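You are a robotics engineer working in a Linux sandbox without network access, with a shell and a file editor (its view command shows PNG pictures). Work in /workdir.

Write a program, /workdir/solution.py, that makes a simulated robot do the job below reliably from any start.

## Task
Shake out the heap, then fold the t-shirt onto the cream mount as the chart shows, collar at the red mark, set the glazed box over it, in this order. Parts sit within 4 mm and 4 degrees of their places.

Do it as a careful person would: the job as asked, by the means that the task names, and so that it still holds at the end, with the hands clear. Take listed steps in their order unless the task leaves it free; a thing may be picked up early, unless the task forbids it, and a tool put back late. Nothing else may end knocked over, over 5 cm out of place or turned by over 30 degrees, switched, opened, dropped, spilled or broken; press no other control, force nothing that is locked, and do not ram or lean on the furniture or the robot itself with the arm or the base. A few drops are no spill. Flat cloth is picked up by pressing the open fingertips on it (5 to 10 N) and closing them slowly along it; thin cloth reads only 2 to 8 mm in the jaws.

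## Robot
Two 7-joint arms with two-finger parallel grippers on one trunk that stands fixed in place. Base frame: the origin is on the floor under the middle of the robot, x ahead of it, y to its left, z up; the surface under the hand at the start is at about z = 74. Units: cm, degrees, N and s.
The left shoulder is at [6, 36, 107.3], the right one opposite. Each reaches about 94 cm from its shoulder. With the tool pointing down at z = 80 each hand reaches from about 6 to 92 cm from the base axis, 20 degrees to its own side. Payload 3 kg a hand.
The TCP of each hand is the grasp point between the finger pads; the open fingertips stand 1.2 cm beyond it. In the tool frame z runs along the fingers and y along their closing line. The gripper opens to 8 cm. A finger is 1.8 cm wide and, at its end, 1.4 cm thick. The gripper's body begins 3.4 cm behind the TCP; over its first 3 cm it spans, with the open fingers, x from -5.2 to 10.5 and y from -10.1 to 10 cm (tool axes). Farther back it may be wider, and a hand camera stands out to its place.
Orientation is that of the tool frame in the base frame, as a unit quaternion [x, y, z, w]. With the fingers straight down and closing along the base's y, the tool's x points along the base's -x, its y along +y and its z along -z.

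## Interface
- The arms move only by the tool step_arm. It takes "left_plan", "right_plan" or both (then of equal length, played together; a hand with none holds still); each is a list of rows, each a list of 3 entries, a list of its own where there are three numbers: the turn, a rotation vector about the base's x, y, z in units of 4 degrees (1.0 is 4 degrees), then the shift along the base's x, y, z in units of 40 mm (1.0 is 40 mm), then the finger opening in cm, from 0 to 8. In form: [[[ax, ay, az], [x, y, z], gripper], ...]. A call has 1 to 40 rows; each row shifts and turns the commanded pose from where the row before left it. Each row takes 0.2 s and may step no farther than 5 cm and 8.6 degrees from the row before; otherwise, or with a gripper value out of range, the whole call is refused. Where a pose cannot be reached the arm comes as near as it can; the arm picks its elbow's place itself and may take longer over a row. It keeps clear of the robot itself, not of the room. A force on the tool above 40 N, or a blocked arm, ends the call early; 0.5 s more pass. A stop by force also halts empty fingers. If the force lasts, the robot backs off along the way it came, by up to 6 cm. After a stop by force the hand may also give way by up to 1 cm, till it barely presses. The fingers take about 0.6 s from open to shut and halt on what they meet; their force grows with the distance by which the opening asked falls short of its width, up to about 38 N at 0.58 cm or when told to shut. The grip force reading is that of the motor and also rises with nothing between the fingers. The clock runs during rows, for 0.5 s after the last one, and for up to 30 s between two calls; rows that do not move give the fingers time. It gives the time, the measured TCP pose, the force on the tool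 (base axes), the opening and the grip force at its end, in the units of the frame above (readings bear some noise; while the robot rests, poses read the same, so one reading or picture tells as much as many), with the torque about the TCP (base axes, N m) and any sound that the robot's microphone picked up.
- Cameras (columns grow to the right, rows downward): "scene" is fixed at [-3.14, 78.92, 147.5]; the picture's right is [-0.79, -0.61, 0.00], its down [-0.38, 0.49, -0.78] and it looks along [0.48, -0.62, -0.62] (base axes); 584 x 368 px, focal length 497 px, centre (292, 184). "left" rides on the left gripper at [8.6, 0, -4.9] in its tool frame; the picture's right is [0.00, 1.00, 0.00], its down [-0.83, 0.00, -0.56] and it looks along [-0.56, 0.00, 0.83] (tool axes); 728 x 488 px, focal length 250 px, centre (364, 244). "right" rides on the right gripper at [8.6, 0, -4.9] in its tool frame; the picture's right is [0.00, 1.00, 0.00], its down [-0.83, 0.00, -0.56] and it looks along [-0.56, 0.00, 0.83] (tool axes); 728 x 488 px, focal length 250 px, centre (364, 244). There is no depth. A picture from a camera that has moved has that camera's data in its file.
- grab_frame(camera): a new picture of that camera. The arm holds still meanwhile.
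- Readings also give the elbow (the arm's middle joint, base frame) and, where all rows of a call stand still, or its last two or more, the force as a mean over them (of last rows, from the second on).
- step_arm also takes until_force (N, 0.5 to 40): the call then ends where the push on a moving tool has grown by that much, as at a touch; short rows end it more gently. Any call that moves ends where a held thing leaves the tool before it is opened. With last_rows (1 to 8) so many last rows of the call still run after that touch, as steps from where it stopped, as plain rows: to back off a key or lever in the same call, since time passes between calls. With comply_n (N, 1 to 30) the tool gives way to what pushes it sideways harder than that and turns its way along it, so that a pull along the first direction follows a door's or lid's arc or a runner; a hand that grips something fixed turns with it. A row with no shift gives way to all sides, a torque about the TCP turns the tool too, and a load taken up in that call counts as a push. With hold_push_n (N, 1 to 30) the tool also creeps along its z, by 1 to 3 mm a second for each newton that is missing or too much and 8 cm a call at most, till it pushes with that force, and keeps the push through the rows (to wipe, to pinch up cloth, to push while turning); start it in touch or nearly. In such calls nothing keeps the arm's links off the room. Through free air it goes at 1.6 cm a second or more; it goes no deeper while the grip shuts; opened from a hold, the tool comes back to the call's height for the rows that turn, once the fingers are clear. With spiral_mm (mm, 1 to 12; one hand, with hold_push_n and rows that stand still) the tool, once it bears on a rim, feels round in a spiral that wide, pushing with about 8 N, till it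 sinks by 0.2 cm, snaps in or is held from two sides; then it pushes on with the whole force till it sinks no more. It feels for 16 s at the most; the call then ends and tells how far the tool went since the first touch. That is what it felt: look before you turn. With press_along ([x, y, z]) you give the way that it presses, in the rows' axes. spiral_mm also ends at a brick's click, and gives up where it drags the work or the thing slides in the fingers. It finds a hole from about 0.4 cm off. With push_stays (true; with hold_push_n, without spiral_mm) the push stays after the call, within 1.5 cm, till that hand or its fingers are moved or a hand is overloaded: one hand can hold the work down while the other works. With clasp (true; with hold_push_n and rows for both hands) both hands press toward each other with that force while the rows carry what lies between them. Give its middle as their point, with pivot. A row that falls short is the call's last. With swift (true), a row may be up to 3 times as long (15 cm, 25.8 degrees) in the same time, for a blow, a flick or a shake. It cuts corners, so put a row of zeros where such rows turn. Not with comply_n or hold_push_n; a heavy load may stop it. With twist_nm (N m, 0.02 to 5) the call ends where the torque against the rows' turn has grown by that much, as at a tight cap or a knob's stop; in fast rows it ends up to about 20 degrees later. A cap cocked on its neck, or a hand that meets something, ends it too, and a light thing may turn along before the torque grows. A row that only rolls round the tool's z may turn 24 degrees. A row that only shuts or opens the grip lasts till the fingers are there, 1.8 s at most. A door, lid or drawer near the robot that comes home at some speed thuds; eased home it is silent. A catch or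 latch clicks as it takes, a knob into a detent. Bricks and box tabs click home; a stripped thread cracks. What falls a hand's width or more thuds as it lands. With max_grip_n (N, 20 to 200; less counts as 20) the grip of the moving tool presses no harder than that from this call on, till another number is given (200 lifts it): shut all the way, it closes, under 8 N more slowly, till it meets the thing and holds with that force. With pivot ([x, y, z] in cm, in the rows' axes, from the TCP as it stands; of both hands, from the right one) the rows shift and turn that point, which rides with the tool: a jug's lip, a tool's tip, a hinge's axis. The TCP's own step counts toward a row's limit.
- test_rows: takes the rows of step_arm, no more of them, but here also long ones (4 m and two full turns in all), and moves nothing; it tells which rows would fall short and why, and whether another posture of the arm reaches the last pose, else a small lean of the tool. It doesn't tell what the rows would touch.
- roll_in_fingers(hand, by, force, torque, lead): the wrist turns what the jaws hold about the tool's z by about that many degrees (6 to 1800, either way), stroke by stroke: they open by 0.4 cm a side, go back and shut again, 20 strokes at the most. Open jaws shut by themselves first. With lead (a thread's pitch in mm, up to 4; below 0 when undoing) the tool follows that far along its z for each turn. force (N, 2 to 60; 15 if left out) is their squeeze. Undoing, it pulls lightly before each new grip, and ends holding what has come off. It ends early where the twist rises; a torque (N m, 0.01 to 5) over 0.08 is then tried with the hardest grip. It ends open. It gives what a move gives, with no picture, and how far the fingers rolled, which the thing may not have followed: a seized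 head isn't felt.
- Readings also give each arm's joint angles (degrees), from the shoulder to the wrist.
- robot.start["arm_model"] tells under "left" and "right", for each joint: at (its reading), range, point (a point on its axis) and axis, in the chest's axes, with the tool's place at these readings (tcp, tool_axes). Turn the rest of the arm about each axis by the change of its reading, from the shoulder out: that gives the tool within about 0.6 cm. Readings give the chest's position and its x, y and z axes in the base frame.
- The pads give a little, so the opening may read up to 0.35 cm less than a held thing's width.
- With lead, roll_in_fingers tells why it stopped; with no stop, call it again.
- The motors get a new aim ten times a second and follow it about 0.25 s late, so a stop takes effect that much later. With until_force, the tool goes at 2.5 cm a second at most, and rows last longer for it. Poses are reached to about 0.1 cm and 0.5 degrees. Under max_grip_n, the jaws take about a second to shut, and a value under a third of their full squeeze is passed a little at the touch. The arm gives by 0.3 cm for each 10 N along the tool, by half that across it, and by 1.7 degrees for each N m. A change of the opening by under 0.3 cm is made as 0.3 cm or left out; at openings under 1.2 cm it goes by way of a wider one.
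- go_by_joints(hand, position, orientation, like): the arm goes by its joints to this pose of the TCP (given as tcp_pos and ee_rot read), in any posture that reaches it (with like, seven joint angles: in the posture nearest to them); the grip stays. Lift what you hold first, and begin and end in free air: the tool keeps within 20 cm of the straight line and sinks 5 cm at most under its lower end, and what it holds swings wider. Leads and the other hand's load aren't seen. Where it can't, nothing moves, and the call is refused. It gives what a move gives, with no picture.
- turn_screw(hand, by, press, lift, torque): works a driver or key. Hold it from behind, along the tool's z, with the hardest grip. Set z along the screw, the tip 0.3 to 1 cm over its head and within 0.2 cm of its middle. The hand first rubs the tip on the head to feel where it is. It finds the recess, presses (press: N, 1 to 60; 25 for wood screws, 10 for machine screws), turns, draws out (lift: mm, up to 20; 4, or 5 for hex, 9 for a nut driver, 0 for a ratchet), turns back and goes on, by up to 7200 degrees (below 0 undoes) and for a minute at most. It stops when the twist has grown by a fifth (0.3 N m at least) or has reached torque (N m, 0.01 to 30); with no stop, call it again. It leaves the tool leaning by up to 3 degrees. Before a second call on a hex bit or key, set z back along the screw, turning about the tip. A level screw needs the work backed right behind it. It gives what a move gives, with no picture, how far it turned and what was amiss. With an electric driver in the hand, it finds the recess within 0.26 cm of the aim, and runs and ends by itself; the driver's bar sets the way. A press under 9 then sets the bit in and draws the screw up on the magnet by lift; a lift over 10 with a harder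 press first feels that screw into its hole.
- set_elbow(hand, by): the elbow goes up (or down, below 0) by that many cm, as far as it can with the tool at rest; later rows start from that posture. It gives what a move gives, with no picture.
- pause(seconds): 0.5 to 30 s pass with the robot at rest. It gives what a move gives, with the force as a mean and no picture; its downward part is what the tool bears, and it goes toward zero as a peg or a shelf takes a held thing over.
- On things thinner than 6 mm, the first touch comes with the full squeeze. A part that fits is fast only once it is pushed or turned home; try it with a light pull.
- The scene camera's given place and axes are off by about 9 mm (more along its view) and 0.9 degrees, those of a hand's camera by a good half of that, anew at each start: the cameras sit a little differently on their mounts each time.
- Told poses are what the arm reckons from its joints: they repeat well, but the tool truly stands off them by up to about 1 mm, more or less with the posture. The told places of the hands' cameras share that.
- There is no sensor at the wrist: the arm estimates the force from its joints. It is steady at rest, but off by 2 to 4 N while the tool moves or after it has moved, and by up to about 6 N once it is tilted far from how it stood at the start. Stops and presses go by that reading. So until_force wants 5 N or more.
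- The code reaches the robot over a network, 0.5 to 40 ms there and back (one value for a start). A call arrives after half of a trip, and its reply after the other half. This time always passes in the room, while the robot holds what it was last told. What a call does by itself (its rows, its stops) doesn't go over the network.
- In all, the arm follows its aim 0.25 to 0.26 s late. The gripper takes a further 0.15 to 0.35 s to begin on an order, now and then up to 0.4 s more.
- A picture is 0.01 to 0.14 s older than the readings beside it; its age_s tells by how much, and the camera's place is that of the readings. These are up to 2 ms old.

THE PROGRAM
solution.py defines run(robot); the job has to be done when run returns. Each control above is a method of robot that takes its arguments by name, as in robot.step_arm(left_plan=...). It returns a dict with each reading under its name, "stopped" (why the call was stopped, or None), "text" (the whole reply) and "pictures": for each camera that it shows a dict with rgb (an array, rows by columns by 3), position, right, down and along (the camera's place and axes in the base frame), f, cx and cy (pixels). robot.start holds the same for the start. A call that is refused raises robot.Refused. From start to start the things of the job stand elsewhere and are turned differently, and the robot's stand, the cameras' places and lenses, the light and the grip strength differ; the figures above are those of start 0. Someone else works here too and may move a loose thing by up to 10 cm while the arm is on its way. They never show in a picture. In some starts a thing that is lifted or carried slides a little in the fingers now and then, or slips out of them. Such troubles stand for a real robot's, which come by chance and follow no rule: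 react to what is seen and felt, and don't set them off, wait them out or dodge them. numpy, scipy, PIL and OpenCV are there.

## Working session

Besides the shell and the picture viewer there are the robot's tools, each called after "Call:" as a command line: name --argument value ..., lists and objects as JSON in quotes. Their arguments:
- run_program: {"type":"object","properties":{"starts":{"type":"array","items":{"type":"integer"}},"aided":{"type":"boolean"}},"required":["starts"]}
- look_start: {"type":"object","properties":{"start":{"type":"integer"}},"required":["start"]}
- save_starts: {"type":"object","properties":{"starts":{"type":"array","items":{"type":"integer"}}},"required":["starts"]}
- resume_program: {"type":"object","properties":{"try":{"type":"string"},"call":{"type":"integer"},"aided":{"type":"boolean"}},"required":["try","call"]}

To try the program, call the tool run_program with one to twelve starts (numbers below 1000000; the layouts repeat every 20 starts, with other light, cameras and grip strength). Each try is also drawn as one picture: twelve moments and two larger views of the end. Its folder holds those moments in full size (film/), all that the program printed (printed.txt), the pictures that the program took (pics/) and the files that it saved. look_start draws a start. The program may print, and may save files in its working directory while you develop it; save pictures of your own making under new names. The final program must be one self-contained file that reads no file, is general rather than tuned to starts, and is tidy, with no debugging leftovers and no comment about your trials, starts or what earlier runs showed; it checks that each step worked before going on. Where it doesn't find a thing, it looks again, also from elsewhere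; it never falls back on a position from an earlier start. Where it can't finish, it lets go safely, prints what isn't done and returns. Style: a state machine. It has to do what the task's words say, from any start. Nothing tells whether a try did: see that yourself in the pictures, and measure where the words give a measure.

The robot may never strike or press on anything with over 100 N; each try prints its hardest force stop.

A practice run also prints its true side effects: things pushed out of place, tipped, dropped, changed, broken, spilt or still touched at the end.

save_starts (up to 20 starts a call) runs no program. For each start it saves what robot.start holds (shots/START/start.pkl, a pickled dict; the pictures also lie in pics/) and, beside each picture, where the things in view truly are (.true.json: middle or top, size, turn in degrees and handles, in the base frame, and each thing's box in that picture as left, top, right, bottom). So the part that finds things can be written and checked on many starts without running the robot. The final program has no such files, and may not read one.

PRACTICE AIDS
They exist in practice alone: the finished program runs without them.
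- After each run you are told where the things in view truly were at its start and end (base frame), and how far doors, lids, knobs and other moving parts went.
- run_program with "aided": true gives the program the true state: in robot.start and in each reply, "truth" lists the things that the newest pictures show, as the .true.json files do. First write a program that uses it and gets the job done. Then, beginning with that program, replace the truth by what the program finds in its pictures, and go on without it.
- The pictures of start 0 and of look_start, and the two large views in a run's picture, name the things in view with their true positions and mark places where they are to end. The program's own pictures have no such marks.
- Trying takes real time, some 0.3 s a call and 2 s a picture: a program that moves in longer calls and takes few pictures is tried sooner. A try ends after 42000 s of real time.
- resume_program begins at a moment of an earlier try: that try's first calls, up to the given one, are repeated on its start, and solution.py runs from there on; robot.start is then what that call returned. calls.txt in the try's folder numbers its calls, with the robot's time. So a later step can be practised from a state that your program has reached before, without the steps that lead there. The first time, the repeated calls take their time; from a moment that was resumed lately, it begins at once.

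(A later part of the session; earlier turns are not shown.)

Call:
run_program --starts '[907,927,900,902,901,903,905,915,916,919,904,917]' --aided true

```text
start 907: the program ran to its end; ended at 640 s after 326 calls; force stops 1, the hardest at 40 N; side effects: none; picture: runs/024_start907/film.png
truly, at the start (base frame, cm): baby t-shirt middle [44.9, 26.0, 77.2], its own corners (two of the hem, then the upper outer ends) [[49.8, 29.3, 74.2], [45.7, 28.4, 74.2], [36.9, 31.5, 74.5], [48.1, 17.3, 74.1]], the middle of its top edge [36.6, 21.5, 75.0], 24% lying open; glazed box middle [42.6, -12.0, 77.5], turned 176.0 degrees; folding chart middle [66.0, 23.2, 87.3], turned -90.0 degrees; cream mount middle [44.0, 58.5, 75.0], turned -90.0 degrees; box frame back middle [44.0, 58.5, 74.4], turned -90.0 degrees
truly, at the end (base frame, cm): baby t-shirt middle [43.7, 59.1, 76.6], its own corners (two of the hem, then the upper outer ends) [[49.3, 62.1, 76.4], [46.8, 53.5, 76.2], [46.4, 64.6, 77.9], [47.5, 55.2, 76.3]], the middle of its top edge [53.6, 59.6, 75.7], 30% lying open; glazed box middle [43.9, 58.7, 78.4], turned 90.0 degrees; cream mount middle [44.0, 58.6, 75.0], turned -90.0 degrees; box frame back middle [44.0, 58.5, 74.4], turned -90.0 degrees; folding chart middle [66.0, 23.2, 87.3], turned -90.0 degrees; card tray middle [73.1, 64.6, 76.7], turned 88.0 degrees
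sh sh sp t=127 w=2131 #69 TROUBLE lay_by_hem: the hands can't get at the cloth
t=134 w=2150 #74 TROUBLE lay_by_hem: the hands can't get at the cloth
sh sp sp lay_by_hem t=267.6 w=4179   fit0 #126 st13 53.3 -0.1 y180 0.6 [0.8, 0.6, 0.0] [-20.3, 19.9]
turn_over t=308.9 w=4617   fit0 #146 st0 53.4 -4.4 y179 0.7 [0.6, 0.6, 0.2] [-20.1, 20.7]
t=309.9 w=4620   fit0 #148 st0 53.4 -4.4 y179 0.4 [0.6, 0.6, 0.3] [-20.2, 20.8]
t=346.5 w=5016   fit1 #164 st0 53.4 -5.9 y178 0.9 [0.4, 0.4, 0.6] [-19.8, 7.5]
g 0.26 0.35 t=391.9 w=5701   fit2 #182 st0 53.7 -1.4 y179 -0.1 [0.4, 0.6, 0.4] [-7.3, 7.3]
slide_strip t=413.0 w=5877   fit2 #190 st0 57.4 -0.9 y181 1.7 [0.5, 0.5, 0.6] [-7.3, 7.2]
t=422 w=5913 #197 TROUBLE fold_top: the hands can't get at the cloth
t=439.0 w=5955   fit2 #205 st0 57.4 -0.8 y181 1.8 [0.5, 0.6, 0.6] [-7.4, 7.2]
t=446 w=5978 #212 TROUBLE fold_top: the hands can't get at the cloth
t=462.7 w=6018   fit2 #220 st0 57.4 -0.8 y181 1.8 [0.5, 0.5, 0.6] [-7.3, 7.2]
g 0.45 0.38 g 0.45 0.38 fold_top t=495.9 w=6654   pk #238 A265 st13 (48.8 -1.2 y3.9 s18.3x15.6) True true [3.7, -59.2] 77.3
t=500.8 w=6682   pk #241 A265 st12 (48.7 -1.2 y4.9 s18.2x15.5) True true [3.7, -59.2] 77.3
t=503.2 w=6690   ch #245 [2.  2.2] true top 77.3 neck 74.2
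t=504.7 w=6696   pk #247 A265 st13 (48.7 -1.2 y4.5 s18.2x15.4) True true [3.7, -59.2] 77.3
g 0.7 g 0.7 carry_shirt t=539.0 w=7228   pk #265 A264 st14 (44.7 59.1 y1.1 s17.9x15.9) True true [-0.3, 1.2] 79.6
t=546.6 w=7352   pk #270 A263 st14 (44.6 59.1 y2.1 s17.8x15.7) True true [-0.3, 1.0] 79.1
t=554.0 w=7451   pk #275 A263 st14 (44.7 58.6 y0.0 s18.0x15.8) True true [-0.3, 0.6] 79.1
t=590 w=7547 #293 TROUBLE set_box: stopped in row 20 (left hand): the force on the tool passed its limit at 40 N (the readings are from after the stop); the commanded pose is now the measured one
t=602.2 w=7577   rim (41.2 31.5 y0.5 s24.8x21.8) [81.14, 80.76, 81.22, 80.84]
set_box t=640.5 w=7782   rim (43.9 58.7 y0.3 s24.8x21.8) [81.99, 81.94, 81.93, 81.88]
Done: the folded shirt lies on the mount, under the box.

start 927: the program ran to its end; ended at 480 s after 234 calls; force stops 0; side effects: none; picture: runs/024_start927/film.png
truly, at the start (base frame, cm): baby t-shirt middle [44.9, 26.0, 77.2], its own corners (two of the hem, then the upper outer ends) [[49.8, 29.2, 74.2], [45.7, 28.4, 74.2], [36.9, 31.4, 74.5], [48.1, 17.3, 74.1]], the middle of its top edge [36.6, 21.4, 75.0], 24% lying open; glazed box middle [42.6, -12.0, 77.5], turned 176.0 degrees; folding chart middle [66.0, 23.2, 87.3], turned -90.0 degrees; cream mount middle [44.0, 58.5, 75.0], turned -90.0 degrees; box frame back middle [44.0, 58.5, 74.4], turned -90.0 degrees
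truly, at the end (base frame, cm): baby t-shirt middle [44.3, 60.4, 76.8], its own corners (two of the hem, then the upper outer ends) [[44.6, 50.9, 75.7], [33.2, 53.8, 76.5], [52.0, 61.4, 76.6], [47.6, 64.1, 76.1]], the middle of its top edge [53.1, 54.5, 75.7], 36% lying open; glazed box middle [71.0, -19.8, 77.5], turned 180.0 degrees; cream mount middle [44.0, 58.5, 75.0], turned -90.0 degrees; box frame back middle [44.0, 58.5, 74.4], turned -90.0 degrees; card tray middle [73.1, 64.6, 76.7], turned 88.0 degrees
sh sh sp sh sp sp lay_by_hem t=260.1 w=4251   fit0 #117 st0 53.2 -0.4 y181 -0.5 [0.0, 0.5, 0.3] [-17.2, 20.2]
t=261.1 w=4255   fit0 #119 st0 53.4 -0.4 y181 -0.6 [0.0, 0.6, 0.3] [-17.3, 20.1]
t=296.5 w=4642   fit1 #135 st0 53.8 -1.1 y181 1.0 [0.0, 0.6, 0.3] [-17.3, 7.8]
g 0.43 0.22 t=338.0 w=5260   fit2 #153 st0 53.8 0.3 y187 0.0 [0.0, 0.6, 0.3] [-7.8, 7.6]
slide_strip t=358.9 w=5492   fit2 #161 st0 57.2 1.0 y188 0.8 [0.4, 0.6, 0.5] [-8.0, 7.6]
slide_strip t=366.6 w=5615   fit2 #166 st0 57.4 0.9 y187 1.7 [0.4, 0.7, 0.5] [-8.0, 7.6]
g 0.19 0.37 g 0.15 0.37 fold_top t=402.4 w=6239   pk #185 A253 st13 (44.5 -2.3 y0.0 s16.0x16.7) False true [-0.1, -60.0] 78.5
t=404 w=6245 #187 TROUBLE smooth_collar: a hand did not reach its place
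t=419.0 w=6286   pk #195 A246 st10 (44.4 -1.9 y11.2 s15.5x16.6) False true [-0.1, -60.0] 78.5
t=421.3 w=6294   ch #199 [3.4 3.8] true top 78.5 neck 76.8
t=426.8 w=6393   pk #202 A269 st11 (45.2 -1.7 y10.9 s17.0x16.8) True true [0.2, -60.0] 77.6
t=429.1 w=6401   ch #206 [2.  2.2] true top 77.6 neck 74.5
t=430.3 w=6406   pk #208 A268 st11 (45.2 -1.7 y10.9 s16.9x16.8) True true [0.2, -60.0] 77.6
g 0.47 g 0.43 carry_shirt t=453.7 w=6876   pk #222 A314 st13 (44.5 56.1 y58.4 s24.3x15.1) False true [-0.4, -2.3] 80.3
t=468.7 w=7192   pk #227 A321 st13 (44.2 58.6 y14.1 s24.2x14.4) False true [-0.1, 1.4] 79.6
t=478.2 w=7337   pk #232 A321 st14 (44.4 59.0 y6.8 s23.9x14.5) False true [0.3, 1.9] 79.8
t=479.6 w=7342   fit0 #234 st14 45.7 51.1 y97 17.1 [1.2, 1.7, 2.3] [-6.6, -2.8]
t=479.6 w=7342 out of time

start 900: the program ran to its end; ended at 452 s after 216 calls; force stops 0; side effects: none; picture: runs/024_start900/film.png
truly, at the start (base frame, cm): baby t-shirt middle [45.0, 25.0, 77.1], its own corners (two of the hem, then the upper outer ends) [[41.8, 22.7, 74.1], [40.0, 29.7, 74.1], [41.1, 31.1, 74.1], [51.4, 20.1, 74.1]], the middle of its top edge [45.3, 29.2, 77.8], 21% lying open; glazed box middle [49.3, -11.6, 77.5], turned -11.0 degrees; cream mount middle [44.0, 58.5, 75.0], turned -90.0 degrees; box frame back middle [44.0, 58.5, 74.4], turned -90.0 degrees; folding chart middle [68.3, 25.2, 87.3], turned -90.0 degrees; card tray middle [69.6, 70.5, 76.7], turned 88.0 degrees
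truly, at the end (base frame, cm): baby t-shirt middle [43.9, 59.1, 76.6], its own corners (two of the hem, then the upper outer ends) [[49.0, 60.6, 76.1], [49.2, 54.0, 76.4], [47.6, 62.8, 76.8], [47.5, 55.8, 76.7]], the middle of its top edge [52.9, 59.5, 75.9], 30% lying open; glazed box middle [43.9, 58.7, 78.4], turned -90.0 degrees; cream mount middle [44.0, 58.5, 75.0], turned -90.0 degrees; box frame back middle [44.0, 58.4, 74.4], turned -90.0 degrees; folding chart middle [68.3, 25.2, 87.3], turned -90.0 degrees; card tray middle [69.6, 70.5, 76.7], turned 88.0 degrees
sh sp sh sp lay_by_hem t=211.8 w=3498   fit0 #94 st0 56.1 -0.2 y180 -0.0 [0.6, 0.6, 0.3] [-19.5, 17.1]
t=212.8 w=3501   fit0 #96 st0 56.1 -0.2 y180 -0.2 [0.6, 0.7, 0.2] [-19.7, 17.1]
t=248.9 w=3901   fit1 #112 st0 56.4 0.7 y180 -0.4 [0.5, 0.5, 0.2] [-7.6, 20.0]
g 0.23 0.29 t=282.6 w=4221   fit2 #130 st0 56.7 -0.0 y180 -0.6 [0.4, 0.8, 0.3] [-8.1, 7.7]
slide_strip t=305.2 w=4384   fit2 #138 st0 58.9 -0.0 y180 -0.1 [0.3, 0.8, 0.3] [-8.1, 7.7]
g 0.85 0.49 g 0.38 0.43 fold_top t=341.9 w=5141   pk #155 A260 st13 (49.3 -0.3 y1.8 s17.3x16.0) True true [4.5, -58.4] 77.7
t=347.2 w=5198   pk #158 A259 st13 (49.3 -0.2 y2.0 s17.3x15.9) True true [4.5, -58.4] 77.4
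t=349.6 w=5206   ch #162 [2.4 2.4] true top 77.4 neck 74.2
t=351.0 w=5210   pk #164 A259 st13 (49.4 -0.2 y2.4 s17.3x16.0) True true [4.5, -58.4] 77.4
g 0.72 g 0.67 carry_shirt t=383.2 w=5894   pk #181 A268 st14 (44.7 58.7 y4.1 s17.0x16.5) True true [0.1, 0.7] 79.6
t=391.1 w=6063   pk #186 A270 st14 (44.5 58.7 y2.2 s16.9x16.6) True true [-0.1, 0.7] 78.9
set_box t=452.2 w=6460   rim (43.9 58.7 y-0.2 s24.8x21.8) [81.88, 81.88, 81.84, 81.83]
Done: the folded shirt lies on the mount, under the box.

start 902: the program ran to its end; ended at 385 s after 194 calls; force stops 0; side effects: none; picture: runs/024_start902/film.png
truly, at the start (base frame, cm): baby t-shirt middle [49.9, 31.0, 77.2], its own corners (two of the hem, then the upper outer ends) [[54.8, 34.3, 74.2], [50.7, 33.4, 74.2], [41.9, 36.5, 74.5], [53.1, 22.3, 74.1]], the middle of its top edge [41.6, 26.5, 75.0], 24% lying open; glazed box middle [42.8, -3.1, 77.5], turned -12.0 degrees; folding chart middle [73.3, 26.8, 87.3], turned -89.0 degrees; cream mount middle [49.0, 63.5, 75.0], turned -90.0 degrees; box frame back middle [49.0, 63.5, 74.4], turned -90.0 degrees
truly, at the end (base frame, cm): baby t-shirt middle [48.6, 63.7, 76.7], its own corners (two of the hem, then the upper outer ends) [[54.7, 67.2, 76.3], [53.5, 60.0, 76.3], [49.9, 67.5, 77.0], [50.9, 59.1, 76.9]], the middle of its top edge [58.1, 63.6, 75.7], 29% lying open; glazed box middle [49.0, 63.6, 78.4], turned -90.0 degrees; cream mount middle [49.0, 63.5, 75.0], turned -90.0 degrees; box frame back middle [49.0, 63.5, 74.4], turned -90.0 degrees; card tray middle [76.8, 66.5, 76.7], turned 89.0 degrees; folding chart middle [73.3, 26.8, 87.3], turned -89.0 degrees
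sh sp lay_by_hem t=153.9 w=2395   fit0 #72 st0 60.7 -0.6 y180 0.0 [0.5, 0.7, 0.3] [-20.2, 20.4]
t=155.0 w=2398   fit0 #74 st0 60.9 -0.6 y180 -0.2 [0.5, 0.7, 0.3] [-20.2, 20.4]
t=187.1 w=2673   fit1 #90 st0 61.1 -1.8 y180 -0.5 [0.5, 0.5, 0.5] [-20.8, 7.6]
g 0.25 0.25 t=220.4 w=2990   fit2 #108 st0 61.6 -0.4 y181 -1.0 [0.5, 0.5, 0.3] [-7.3, 7.5]
slide_strip t=240.1 w=3174   fit2 #116 st0 64.3 -0.1 y182 -0.4 [0.4, 0.5, 0.5] [-7.4, 7.5]
g 0.5 0.52 g 0.5 0.41 fold_top t=269.7 w=3645   pk #133 A252 st13 (53.9 0.5 y9.1 s17.2x15.1) True true [4.0, -63.3] 77.6
t=275.0 w=3718   pk #136 A253 st13 (54.0 0.5 y8.7 s17.4x15.0) True true [4.0, -63.2] 77.5
t=277.5 w=3727   ch #140 [2.2 2.4] true top 77.5 neck 74.2
t=279.0 w=3732   pk #142 A253 st13 (53.9 0.5 y8.6 s17.3x15.1) True true [4.0, -63.2] 77.5
g 0.76 g 0.7 carry_shirt t=312.2 w=4454   pk #159 A250 st14 (49.9 63.4 y-3.2 s17.3x14.7) True true [-0.1, 0.2] 79.3
t=319.9 w=4665   pk #164 A252 st15 (49.7 63.6 y-1.6 s17.3x14.9) True true [-0.4, 0.2] 78.7
set_box t=384.6 w=4955   rim (49.1 63.6 y-0.4 s24.8x21.8) [81.81, 81.88, 81.83, 81.89]
Done: the folded shirt lies on the mount, under the box.

start 901: the program ran to its end; ended at 862 s after 384 calls; force stops 0; side effects: none; picture: runs/024_start901/film.png
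truly, at the start (base frame, cm): baby t-shirt middle [44.9, 26.0, 77.2], its own corners (two of the hem, then the upper outer ends) [[49.8, 29.3, 74.2], [45.7, 28.4, 74.2], [36.9, 31.5, 74.5], [48.1, 17.3, 74.1]], the middle of its top edge [36.6, 21.5, 75.0], 24% lying open; glazed box middle [43.1, -3.3, 77.5], turned -22.0 degrees; cream mount middle [44.0, 58.5, 75.0], turned -90.0 degrees; box frame back middle [44.0, 58.5, 74.4], turned -90.0 degrees; folding chart middle [72.2, 22.3, 87.3], turned -93.0 degrees
truly, at the end (base frame, cm): baby t-shirt middle [43.6, 58.0, 76.8], its own corners (two of the hem, then the upper outer ends) [[48.4, 66.4, 75.7], [48.5, 53.1, 76.2], [45.0, 59.2, 77.3], [46.1, 54.2, 77.8]], the middle of its top edge [53.1, 59.2, 75.7], 31% lying open; glazed box middle [44.0, 58.6, 78.4], turned -90.0 degrees; cream mount middle [43.9, 58.5, 75.0], turned -90.0 degrees; box frame back middle [43.9, 58.5, 74.4], turned -90.0 degrees; card tray middle [71.7, 63.0, 76.7], turned 82.0 degrees; folding chart middle [72.2, 22.3, 87.3], turned -93.0 degrees
sh sh sp sh sp sp lay_by_hem t=268.8 w=4199   fit0 #116 st0 55.6 -0.4 y183 2.5 [1.0, 0.4, 0.4] [-17.4, 18.1]
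t=269.9 w=4202   fit0 #118 st0 55.7 -0.4 y183 2.3 [1.1, 0.4, 0.5] [-17.3, 18.3]
t=305.2 w=4607   fit1 #134 st0 56.4 -0.4 y184 2.1 [1.1, 0.5, 0.5] [-17.7, 7.3]
g 0.18 0.3 t=339.8 w=5033   fit2 #152 st0 56.8 -0.7 y181 1.8 [0.7, 0.9, 0.6] [-7.6, 8.2]
g 0.8 0.67 g 0.38 0.42 fold_top t=387.1 w=5874   pk #172 A228 st12 (51.0 -1.0 y3.9 s14.1x16.2) False true [6.9, -59.4] 80.4
t=393.6 w=5951   pk #175 A228 st14 (55.3 -0.4 y-4.0 s14.2x16.4) False true [11.3, -58.9] 81.2
t=396.3 w=5959   ch #179 [4.8 5.8] true top 81.2 neck 78.4
t=402.0 w=6026   pk #182 A225 st13 (55.5 -0.6 y-3.9 s13.9x16.5) False true [11.5, -59.0] 81.2
t=404.7 w=6034   ch #186 [5.  5.8] true top 81.2 neck 78.3
t=409.7 w=6101   pk #189 A217 st13 (55.8 -0.8 y-3.9 s13.3x16.4) False true [12.0, -59.2] 81.3
t=412.5 w=6109   ch #193 [5.  5.8] true top 81.3 neck 78.2
t=414.1 w=6114   fit0 #195 st14 62.4 -1.0 y179 20.5 [1.0, 4.3, 0.4] [nan, nan]
sh sp sp lay_by_hem t=557.6 w=7742   fit0 #245 st14 57.7 0.2 y175 0.6 [0.6, 0.5, 0.3] [-16.4, 19.9]
turn_over t=602.7 w=8043   fit0 #262 st0 55.6 -6.0 y173 1.5 [0.4, 0.7, 0.6] [-20.6, 17.3]
t=603.8 w=8046   fit0 #264 st0 55.6 -6.0 y173 1.4 [0.4, 0.7, 0.7] [-20.7, 17.2]
t=648.8 w=8422   fit1 #280 st0 56.1 -4.9 y174 1.4 [0.5, 0.3, 0.3] [-7.4, 17.1]
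g 0.26 0.29 t=691.7 w=8730   fit2 #298 st0 56.4 -5.5 y176 1.0 [0.7, 0.8, 0.3] [-7.6, 7.8]
slide_strip t=710.9 w=8836   fit2 #306 st0 58.2 -5.4 y176 1.4 [0.8, 0.9, 0.3] [-7.8, 7.9]
g 0.77 0.42 g 0.35 0.38 fold_top t=742.5 w=9184   pk #323 A265 st15 (49.8 -4.2 y5.2 s16.7x16.9) True true [4.8, -63.4] 78.0
t=748.3 w=9230   pk #326 A267 st15 (49.8 -4.2 y4.0 s16.8x17.1) True true [4.9, -63.4] 77.9
t=750.8 w=9237   ch #330 [1.6 1.8] true top 77.9 neck 74.2
t=752.4 w=9242   pk #332 A267 st15 (49.8 -4.3 y3.3 s16.7x17.1) True true [4.9, -63.4] 77.9
g 0.69 g 0.66 carry_shirt t=792.2 w=9696   pk #349 A266 st15 (44.1 59.4 y-6.8 s16.9x16.3) True true [-0.8, 0.6] 79.2
t=800.4 w=9824   pk #354 A268 st15 (44.7 58.6 y-2.2 s16.7x16.7) True true [-0.3, -0.4] 79.0
set_box t=862.4 w=10179   rim (44.0 58.6 y-0.1 s24.8x21.8) [81.95, 81.99, 81.92, 81.96]
Done: the folded shirt lies on the mount, under the box.

start 903: the program ran to its end; ended at 530 s after 248 calls; force stops 0; side effects: none; picture: runs/024_start903/film.png
truly, at the start (base frame, cm): baby t-shirt middle [44.9, 25.0, 77.1], its own corners (two of the hem, then the upper outer ends) [[41.8, 22.7, 74.1], [40.0, 29.7, 74.1], [41.0, 31.2, 74.1], [51.4, 20.1, 74.1]], the middle of its top edge [45.3, 29.3, 77.8], 21% lying open; glazed box middle [43.7, 0.5, 77.5], turned -110.0 degrees; folding chart middle [71.1, 21.0, 87.3], turned -91.0 degrees; cream mount middle [44.0, 58.5, 75.0], turned -90.0 degrees; box frame back middle [44.0, 58.5, 74.4], turned -90.0 degrees
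truly, at the end (base frame, cm): baby t-shirt middle [43.6, 59.1, 76.8], its own corners (two of the hem, then the upper outer ends) [[49.7, 59.9, 76.7], [46.2, 51.0, 76.6], [46.6, 61.3, 76.7], [44.6, 66.2, 75.8]], the middle of its top edge [52.9, 60.1, 75.7], 28% lying open; glazed box middle [43.9, 58.6, 78.4], turned -90.0 degrees; cream mount middle [43.9, 58.6, 75.0], turned -90.0 degrees; box frame back middle [43.9, 58.5, 74.4], turned -90.0 degrees; card tray middle [70.2, 62.5, 76.7], turned 85.0 degrees; folding chart middle [71.1, 21.0, 87.3], turned -91.0 degrees
sh sp sh sp lay_by_hem t=190.9 w=3254   fit0 #87 st0 56.0 -0.3 y179 2.6 [0.4, 0.6, 0.3] [-16.4, 20.6]
sp lay_by_hem t=268.1 w=4226   fit0 #115 st0 58.2 0.2 y185 0.0 [0.7, 0.6, 0.2] [-15.6, 17.0]
t=269.1 w=4229   fit0 #117 st0 58.3 0.3 y185 -0.2 [0.7, 0.6, 0.2] [-15.7, 17.1]
t=308.5 w=4656   fit1 #133 st0 59.8 -5.9 y183 -0.1 [0.4, 0.8, 0.4] [-20.7, 8.1]
g 0.25 0.22 t=349.1 w=5169   fit2 #151 st0 59.9 0.5 y184 -0.3 [0.4, 0.6, 0.2] [-7.5, 8.0]
g 0.4 0.4 g 0.36 0.4 fold_top t=390.6 w=5810   pk #171 A242 st11 (50.5 -1.1 y8.0 s16.4x14.9) True true [5.7, -59.1] 78.8
t=396.2 w=5868   pk #174 A248 st12 (50.7 -1.0 y8.5 s16.9x14.8) True true [5.7, -59.1] 77.7
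t=398.6 w=5875   ch #178 [2.6 2.6] true top 77.7 neck 74.4
t=400.1 w=5880   pk #180 A248 st12 (50.7 -1.0 y8.9 s16.9x14.9) True true [5.7, -59.1] 77.7
g 0.76 g 0.76 carry_shirt t=439.4 w=6649   pk #197 A257 st15 (44.4 59.5 y-4.9 s17.2x15.3) True true [-0.4, 1.3] 79.5
t=447.6 w=6816   pk #202 A253 st15 (44.5 58.8 y0.5 s17.1x15.1) True true [-0.4, 0.6] 78.9
t=488 w=6946 #221 TROUBLE set_box: stopped in row 23 (left hand): the held thing left the tool; the commanded pose is now the measured one
t=497.8 w=6974   rim (41.0 35.8 y3.3 s24.8x21.8) [81.83, 80.93, 81.86, 80.97]
reset_box t=529.8 w=7147   rim (43.9 58.7 y-0.4 s24.8x21.8) [81.87, 81.9, 81.91, 81.94]
Done: the folded shirt lies on the mount, under the box.

start 905: the program ran to its end; ended at 533 s after 264 calls; force stops 0; side effects: none; picture: runs/024_start905/film.png
truly, at the start (base frame, cm): baby t-shirt middle [44.9, 26.0, 77.2], its own corners (two of the hem, then the upper outer ends) [[49.8, 29.3, 74.2], [45.7, 28.4, 74.2], [36.9, 31.5, 74.5], [48.1, 17.3, 74.1]], the middle of its top edge [36.6, 21.5, 75.0], 24% lying open; glazed box middle [43.0, -12.3, 77.5], turned 70.0 degrees; cream mount middle [44.0, 58.5, 75.0], turned -90.0 degrees; box frame back middle [44.0, 58.5, 74.4], turned -90.0 degrees; folding chart middle [71.6, 24.3, 87.3], turned -86.0 degrees
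truly, at the end (base frame, cm): baby t-shirt middle [43.8, 58.4, 76.7], its own corners (two of the hem, then the upper outer ends) [[49.9, 62.6, 76.6], [49.1, 56.0, 76.7], [47.2, 61.0, 76.3], [46.7, 53.9, 77.0]], the middle of its top edge [53.1, 59.0, 75.7], 30% lying open; glazed box middle [43.9, 58.6, 78.4], turned 90.0 degrees; cream mount middle [43.9, 58.5, 75.0], turned -90.0 degrees; box frame back middle [43.9, 58.5, 74.4], turned -90.0 degrees; card tray middle [70.7, 69.5, 76.7], turned 91.0 degrees; folding chart middle [71.6, 24.3, 87.3], turned -86.0 degrees
sh sh sp sh sp lay_by_hem t=214.7 w=3472   fit0 #94 st14 57.5 -0.0 y178 0.4 [0.4, 0.9, 0.2] [-19.2, 18.4]
turn_over t=256 w=3915 #115 TROUBLE sort_out: stopped in row 2 (left hand): the arm was blocked (arm near the other arm); the commanded pose is now the measured one
t=274.9 w=3965   fit0 #123 st0 56.1 -4.2 y178 0.5 [0.6, 0.7, 0.4] [-20.6, 19.7]
t=275.9 w=3968   fit0 #125 st0 56.1 -4.2 y178 0.3 [0.7, 0.7, 0.3] [-20.6, 19.9]
t=303.3 w=4346   fit1 #138 st0 56.3 -3.8 y178 0.1 [0.5, 0.5, 0.5] [-7.4, 19.6]
g 0.23 0.23 t=341.8 w=4794   fit2 #156 st0 56.8 -5.0 y177 -0.4 [0.5, 0.7, 0.3] [-8.0, 7.9]
slide_strip t=362.1 w=4984   fit2 #164 st0 59.0 -5.3 y176 -0.3 [0.4, 0.8, 0.3] [-7.8, 8.0]
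g 0.42 0.46 g 0.38 0.46 fold_top t=393.1 w=5551   pk #182 A263 st14 (48.9 -3.6 y-7.6 s17.4x15.7) True true [4.2, -62.1] 77.2
t=398.8 w=5627   pk #185 A263 st15 (48.8 -3.6 y-7.6 s17.2x15.8) True true [4.2, -62.1] 77.1
t=401.2 w=5635   ch #189 [2.2 2.4] true top 77.1 neck 74.2
t=402.6 w=5640   pk #191 A262 st15 (48.8 -3.6 y-7.2 s17.2x15.7) True true [4.2, -62.1] 77.1
g 0.87 g 0.72 carry_shirt t=437.5 w=6345   pk #207 A256 st14 (44.9 58.9 y-1.3 s16.9x15.2) True true [0.2, 0.5] 79.4
t=445.3 w=6575   pk #212 A262 st15 (44.5 58.4 y0.0 s17.0x15.6) True true [-0.1, -0.1] 78.6
t=473 w=6663 #227 TROUBLE set_box: the box is no longer where it was seen
t=489.6 w=6708   rim (34.6 -0.6 y0.7 s24.8x21.8) [80.9, 81.16, 80.99, 81.24]
set_box t=533.3 w=6917   rim (43.9 58.7 y-0.7 s24.8x21.8) [81.78, 81.86, 81.87, 81.95]
Done: the folded shirt lies on the mount, under the box.

start 915: the program ran to its end; ended at 593 s after 266 calls; force stops 0; side effects: none; picture: runs/024_start915/film.png
truly, at the start (base frame, cm): baby t-shirt middle [45.0, 25.0, 77.1], its own corners (two of the hem, then the upper outer ends) [[41.8, 22.7, 74.1], [40.0, 29.7, 74.1], [41.1, 31.1, 74.1], [51.4, 20.1, 74.1]], the middle of its top edge [45.3, 29.2, 77.8], 21% lying open; glazed box middle [46.9, -6.5, 77.5], turned -98.0 degrees; cream mount middle [44.0, 58.5, 75.0], turned -90.0 degrees; folding chart middle [73.5, 25.0, 87.3], turned -90.0 degrees; box frame back middle [44.0, 58.5, 74.4], turned -90.0 degrees
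truly, at the end (base frame, cm): baby t-shirt middle [43.7, 58.9, 76.7], its own corners (two of the hem, then the upper outer ends) [[49.3, 64.8, 76.6], [50.0, 57.4, 76.3], [47.1, 61.5, 76.0], [44.6, 53.2, 76.8]], the middle of its top edge [52.8, 59.9, 75.9], 27% lying open; glazed box middle [44.0, 58.5, 78.4], turned -90.0 degrees; cream mount middle [43.9, 58.5, 75.0], turned -90.0 degrees; box frame back middle [44.0, 58.5, 74.4], turned -90.0 degrees; card tray middle [71.0, 68.9, 76.7], turned 91.0 degrees; folding chart middle [73.5, 25.0, 87.3], turned -90.0 degrees
sh sp sp sp sh sp sp lay_by_hem t=304.3 w=4413   fit0 #128 st14 58.0 0.0 y178 0.5 [0.3, 0.7, 0.3] [-18.2, 19.7]
turn_over t=346.1 w=4959   fit0 #144 st0 56.4 -4.6 y173 0.3 [0.3, 0.7, 0.2] [-20.4, 20.3]
t=347.1 w=4963   fit0 #146 st0 56.6 -4.6 y174 0.1 [0.3, 0.8, 0.3] [-20.5, 20.3]
t=374.6 w=5277   fit1 #161 st0 56.6 -3.8 y175 0.4 [0.7, 1.2, 0.8] [-7.3, 19.4]
g 0.28 0.34 t=420.6 w=5956   fit2 #179 st0 56.8 -5.6 y170 -0.2 [0.4, 0.5, 0.4] [-7.2, 7.4]
slide_strip t=442.8 w=6121   fit2 #187 st0 60.0 -5.7 y171 -0.0 [0.5, 0.4, 0.4] [-7.2, 7.3]
g 0.81 0.71 g 0.37 0.62 fold_top t=476.5 w=6727   pk #205 A241 st14 (48.6 -3.7 y-11.7 s17.8x13.9) True true [3.5, -62.0] 77.4
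t=482.1 w=6788   pk #208 A239 st15 (48.5 -3.7 y-11.9 s17.6x14.0) True true [3.6, -62.0] 77.4
t=484.4 w=6796   ch #212 [2.2 2.4] true top 77.4 neck 75.0
t=486.0 w=6801   pk #214 A239 st15 (48.5 -3.7 y-11.6 s17.5x14.0) True true [3.6, -62.0] 77.4
g 0.87 g 0.81 carry_shirt t=521.3 w=7328   pk #231 A242 st15 (44.7 59.2 y-0.7 s17.1x14.0) True true [-0.2, 0.8] 79.6
t=529.8 w=7443   pk #236 A243 st15 (44.7 58.9 y-0.9 s17.1x14.2) True true [-0.2, 0.5] 78.6
set_box t=592.5 w=7691   rim (44.1 58.6 y-0.3 s24.8x21.8) [81.99, 81.94, 81.95, 81.9]
Done: the folded shirt lies on the mount, under the box.

start 916: the program ran to its end; ended at 358 s after 180 calls; force stops 0; side effects: none; picture: runs/024_start916/film.png
truly, at the start (base frame, cm): baby t-shirt middle [44.9, 36.0, 77.2], its own corners (two of the hem, then the upper outer ends) [[49.8, 39.2, 74.2], [45.7, 38.4, 74.2], [36.9, 41.4, 74.5], [48.1, 27.3, 74.1]], the middle of its top edge [36.6, 31.4, 75.0], 24% lying open; glazed box middle [47.3, 9.8, 77.5], turned 95.0 degrees; cream mount middle [44.0, 68.5, 75.0], turned -90.0 degrees; box frame back middle [44.0, 68.5, 74.4], turned -90.0 degrees; folding chart middle [73.1, 35.3, 87.3], turned -89.0 degrees; card tray middle [71.5, 72.6, 76.7], turned 97.0 degrees
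truly, at the end (base frame, cm): baby t-shirt middle [44.0, 68.7, 76.7], its own corners (two of the hem, then the upper outer ends) [[48.5, 70.5, 75.9], [49.4, 64.7, 75.8], [48.4, 72.4, 76.8], [46.6, 66.5, 76.8]], the middle of its top edge [52.8, 68.9, 75.7], 29% lying open; glazed box middle [44.0, 68.7, 78.4], turned 90.0 degrees; cream mount middle [44.0, 68.6, 75.0], turned -90.0 degrees; box frame back middle [44.0, 68.5, 74.4], turned -90.0 degrees; card tray middle [71.5, 72.6, 76.7], turned 97.0 degrees; folding chart middle [73.1, 35.3, 87.3], turned -89.0 degrees
sh sp lay_by_hem t=128.8 w=2025   fit0 #64 st0 58.3 1.2 y183 0.1 [0.6, 0.8, 0.2] [-19.1, 16.7]
t=129.9 w=2029   fit0 #66 st0 58.5 1.2 y183 -0.1 [0.6, 0.9, 0.2] [-19.3, 16.8]
t=159.3 w=2364   fit1 #81 st0 59.1 6.8 y185 -0.2 [0.6, 0.7, 0.2] [-8.1, 20.2]
g 0.31 0.37 t=196.1 w=2799   fit2 #99 st0 59.8 3.4 y185 -0.1 [0.3, 0.6, 0.2] [-8.3, 7.8]
g 0.24 0.86 g 0.24 0.44 fold_top t=246.1 w=3717   pk #119 A224 st11 (51.6 3.1 y0.0 s15.2x15.0) False true [7.5, -65.4] 79.5
t=251.7 w=3810   pk #122 A260 st15 (52.7 3.2 y0.6 s17.4x15.1) True true [7.9, -65.4] 78.0
t=254.0 w=3818   ch #126 [2.8 3. ] true top 78.0 neck 75.4
t=255.5 w=3822   pk #128 A259 st15 (52.6 3.2 y0.7 s17.3x15.1) True true [7.9, -65.4] 78.0
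g 0.73 g 0.68 carry_shirt t=290.0 w=4577   pk #145 A262 st14 (44.5 68.7 y3.3 s17.0x15.8) True true [0.0, 0.3] 79.2
t=297.6 w=4772   pk #150 A260 st14 (44.6 68.7 y1.3 s16.9x15.7) True true [0.0, 0.1] 78.5
set_box t=357.8 w=5085   rim (43.9 68.7 y0.4 s24.8x21.8) [82.01, 81.97, 81.95, 81.91]
Done: the folded shirt lies on the mount, under the box.

start 919: the program ran to its end; ended at 483 s after 236 calls; force stops 0; side effects: none; picture: runs/024_start919/film.png
truly, at the start (base frame, cm): baby t-shirt middle [50.0, 25.0, 77.1], its own corners (two of the hem, then the upper outer ends) [[46.8, 22.7, 74.1], [45.0, 29.7, 74.1], [46.1, 31.1, 74.1], [56.4, 20.1, 74.1]], the middle of its top edge [50.3, 29.2, 77.8], 21% lying open; glazed box middle [48.9, -5.0, 77.5], turned -125.0 degrees; cream mount middle [49.0, 58.5, 75.0], turned -90.0 degrees; box frame back middle [49.0, 58.5, 74.4], turned -90.0 degrees; folding chart middle [77.4, 26.0, 87.3], turned -88.0 degrees
truly, at the end (base frame, cm): baby t-shirt middle [46.6, -3.1, 74.5], its own corners (two of the hem, then the upper outer ends) [[36.2, -7.4, 74.8], [33.6, 14.5, 75.1], [59.0, 11.8, 74.5], [49.6, -23.6, 74.9]], the middle of its top edge [56.0, -9.0, 76.1], 83% lying open; glazed box middle [76.6, -19.5, 77.5], turned 180.0 degrees; cream mount middle [49.0, 58.5, 75.0], turned -90.0 degrees; box frame back middle [49.0, 58.5, 74.4], turned -90.0 degrees; folding chart middle [77.4, 26.0, 87.3], turned -88.0 degrees; card tray middle [75.1, 64.7, 76.7], turned 95.0 degrees
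sh sp t=110 w=1867 #61 TROUBLE lay_by_hem: the hands can't get at the cloth
t=116 w=1885 #66 TROUBLE lay_by_hem: the hands can't get at the cloth
sh sp lay_by_hem t=209.7 w=3213   fit0 #104 st0 62.8 -0.2 y181 -0.1 [0.5, 0.7, 0.2] [-17.9, 17.7]
t=211.5 w=3219   fit0 #106 st0 62.9 -0.3 y181 -0.3 [0.4, 0.7, 0.2] [-18.1, 17.9]
t=242.9 w=3476   fit1 #122 st0 63.2 -0.8 y181 -0.3 [0.6, 0.7, 0.3] [-7.8, 17.5]
g 0.27 0.36 t=275.5 w=3829   fit2 #140 st0 63.4 -1.7 y176 -0.7 [0.4, 1.1, 0.2] [-8.5, 8.2]
slide_strip t=295.6 w=3998   fit2 #148 st0 64.1 -1.7 y177 -0.6 [0.4, 1.1, 0.3] [-8.6, 8.3]
g 0.23 0.85 g 0.23 0.41 fold_top t=326.5 w=4468   pk #165 A264 st12 (55.1 -1.8 y10.9 s16.4x16.5) True true [5.5, -60.5] 78.7
t=332.2 w=4553   pk #168 A270 st13 (55.2 -1.6 y11.6 s16.7x16.7) True true [5.7, -60.4] 78.1
t=334.6 w=4561   ch #172 [2.2 3.2] true top 78.1 neck 74.8
t=336.2 w=4567   pk #174 A270 st13 (55.2 -1.6 y11.0 s16.7x16.7) True true [5.7, -60.4] 78.1
g 0.79 g 0.7 carry_shirt t=373.4 w=5542   pk #191 A285 st13 (49.3 57.7 y-0.9 s16.2x18.0) False true [-0.2, -0.7] 80.0
t=381.0 w=5741   pk #196 A291 st13 (49.6 58.4 y-1.4 s16.0x18.7) False true [0.1, 0.0] 79.7
t=388.3 w=5882   pk #201 A291 st13 (49.5 58.4 y-0.9 s15.9x18.7) False true [0.0, 0.0] 79.6
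t=389.8 w=5887   fit0 #203 st14 58.3 59.6 y186 16.3 [0.8, 2.6, 0.8] [-0.7, 7.2]
sh sp sp t=483.3 w=7245 out of time

start 904: the program ran to its end; ended at 418 s after 205 calls; force stops 0; side effects: none; picture: runs/024_start904/film.png
truly, at the start (base frame, cm): baby t-shirt middle [45.0, 25.0, 77.1], its own corners (two of the hem, then the upper outer ends) [[41.8, 22.7, 74.1], [40.0, 29.7, 74.1], [41.1, 31.1, 74.1], [51.4, 20.1, 74.1]], the middle of its top edge [45.3, 29.2, 77.8], 21% lying open; glazed box middle [43.8, -4.2, 77.5], turned 78.0 degrees; cream mount middle [44.0, 58.5, 75.0], turned -90.0 degrees; folding chart middle [71.5, 23.9, 87.3], turned -87.0 degrees; box frame back middle [44.0, 58.5, 74.4], turned -90.0 degrees
truly, at the end (base frame, cm): baby t-shirt middle [44.0, 59.2, 76.8], its own corners (two of the hem, then the upper outer ends) [[50.6, 62.4, 75.9], [49.4, 55.6, 76.7], [46.1, 64.5, 77.5], [48.5, 56.6, 76.5]], the middle of its top edge [52.8, 59.1, 75.8], 29% lying open; glazed box middle [43.9, 58.7, 78.4], turned 90.0 degrees; cream mount middle [43.9, 58.5, 75.0], turned -90.0 degrees; box frame back middle [44.0, 58.5, 74.4], turned -90.0 degrees; card tray middle [70.2, 64.9, 76.7], turned 91.0 degrees; folding chart middle [71.5, 23.9, 87.3], turned -87.0 degrees
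t=23 w=65 #21 TROUBLE park_box: the box is no longer where it was seen
sh sp sh sp lay_by_hem t=200.1 w=3003   fit0 #93 st0 57.8 0.0 y179 0.1 [0.5, 0.8, 0.2] [-17.4, 20.2]
t=201.1 w=3007   fit0 #95 st0 57.9 -0.0 y179 -0.2 [0.4, 0.9, 0.2] [-17.4, 20.4]
t=232.3 w=3329   fit1 #111 st0 58.4 -0.4 y179 -0.5 [0.5, 0.4, 0.2] [-17.5, 7.4]
g 0.32 0.27 t=267.9 w=3745   fit2 #129 st0 58.7 0.7 y181 -0.5 [0.5, 0.5, 0.3] [-7.9, 7.7]
g 0.71 0.42 g 0.38 0.42 fold_top t=312.2 w=4484   pk #149 A248 st15 (51.3 0.2 y3.2 s16.9x15.2) True true [6.5, -58.3] 77.5
t=317.5 w=4559   pk #152 A248 st15 (51.2 0.2 y4.2 s16.7x15.2) True true [6.5, -58.3] 77.3
t=319.8 w=4568   ch #156 [2.6 2.8] true top 77.3 neck 74.3
t=321.2 w=4573   pk #158 A248 st15 (51.1 0.2 y4.6 s16.6x15.3) True true [6.5, -58.3] 77.3
g 0.73 g 0.69 carry_shirt t=356.7 w=5450   pk #175 A261 st15 (44.7 58.8 y-1.3 s16.8x16.3) True true [0.1, 0.7] 79.3
set_box t=418.1 w=5825   rim (44.0 58.8 y-0.4 s24.8x21.8) [81.9, 81.91, 81.93, 81.93]
Done: the folded shirt lies on the mount, under the box.

start 917: the program ran to its end; ended at 550 s after 262 calls; force stops 0; side effects: none; picture: runs/024_start917/film.png
truly, at the start (base frame, cm): baby t-shirt middle [45.0, 25.1, 77.1], its own corners (two of the hem, then the upper outer ends) [[48.2, 27.3, 74.1], [50.0, 20.4, 74.1], [48.9, 18.9, 74.1], [38.6, 29.9, 74.1]], the middle of its top edge [44.7, 20.8, 77.8], 21% lying open; glazed box middle [40.1, 1.5, 77.5], turned -17.0 degrees; cream mount middle [44.0, 58.5, 75.0], turned -90.0 degrees; folding chart middle [69.1, 21.1, 87.3], turned -91.0 degrees; box frame back middle [44.0, 58.5, 74.4], turned -90.0 degrees
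truly, at the end (base frame, cm): baby t-shirt middle [40.2, 3.7, 75.4], its own corners (two of the hem, then the upper outer ends) [[40.2, -2.9, 74.2], [39.3, -15.1, 74.2], [38.9, 7.6, 74.6], [33.3, 19.5, 74.8]], the middle of its top edge [45.5, 13.1, 74.2], 49% lying open; glazed box middle [71.7, -19.6, 77.5], turned 0.0 degrees; cream mount middle [44.0, 58.5, 75.0], turned -90.0 degrees; box frame back middle [44.0, 58.5, 74.4], turned -90.0 degrees; folding chart middle [69.1, 21.1, 87.3], turned -91.0 degrees; card tray middle [72.9, 62.0, 76.7], turned 86.0 degrees
sh sp sh sp sp lay_by_hem t=234.1 w=3497   fit0 #108 st0 57.7 -13.2 y165 3.2 [0.5, 0.5, 0.2] [-20.2, 20.0]
sp lay_by_hem t=311.6 w=4391   fit0 #138 st0 56.9 -0.8 y177 -0.2 [0.8, 0.6, 0.3] [-18.1, 18.5]
t=312.6 w=4395   fit0 #140 st0 57.1 -0.9 y177 -0.4 [0.7, 0.6, 0.3] [-18.1, 18.4]
t=347.9 w=4733   fit1 #156 st0 57.3 -1.3 y174 0.0 [1.0, 0.4, 0.2] [-17.6, 7.2]
t=372 w=4885 #168 TROUBLE fold_sides: the cloth is not between the fingers
t=391.4 w=5011   fit1 #176 st0 57.8 0.1 y176 -0.4 [0.6, 0.4, 0.2] [-17.3, 7.5]
g 0.25 0.25 t=419.2 w=5472   fit2 #191 st0 57.9 -0.3 y179 -0.3 [0.4, 0.8, 0.2] [-8.4, 7.8]
slide_strip t=439.9 w=5645   fit2 #199 st0 59.1 -0.1 y180 0.0 [0.4, 0.9, 0.3] [-8.6, 7.8]
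g 0.81 0.84 g 0.4 0.37 fold_top t=472.1 w=6146   pk #216 A265 st13 (49.8 -0.3 y1.8 s17.1x15.9) True true [4.9, -58.9] 78.1
t=477.3 w=6196   pk #219 A269 st14 (50.0 -0.2 y1.8 s17.4x16.0) True true [5.2, -58.9] 77.8
t=479.6 w=6203   ch #223 [2.  2.2] true top 77.8 neck 74.2
t=481.1 w=6208   pk #225 A269 st13 (50.1 -0.3 y1.3 s17.2x16.0) True true [5.2, -58.9] 77.8
g 0.43 g 0.43 carry_shirt t=514.0 w=6766   pk #242 A295 st11 (44.6 56.8 y5.0 s17.2x18.5) False true [-0.7, -1.5] 80.7
t=522.2 w=6942   pk #247 A296 st11 (44.6 58.6 y11.1 s17.4x18.2) False true [-0.7, 0.3] 80.0
t=531.3 w=7103   pk #252 A300 st10 (44.9 59.0 y23.5 s19.3x17.2) False true [-0.8, 0.8] 80.0
t=532.6 w=7108   fit0 #254 st11 51.3 54.0 y142 16.5 [1.0, 2.1, 1.9] [-6.4, 1.4]
sh t=549.9 w=7322 out of time
```

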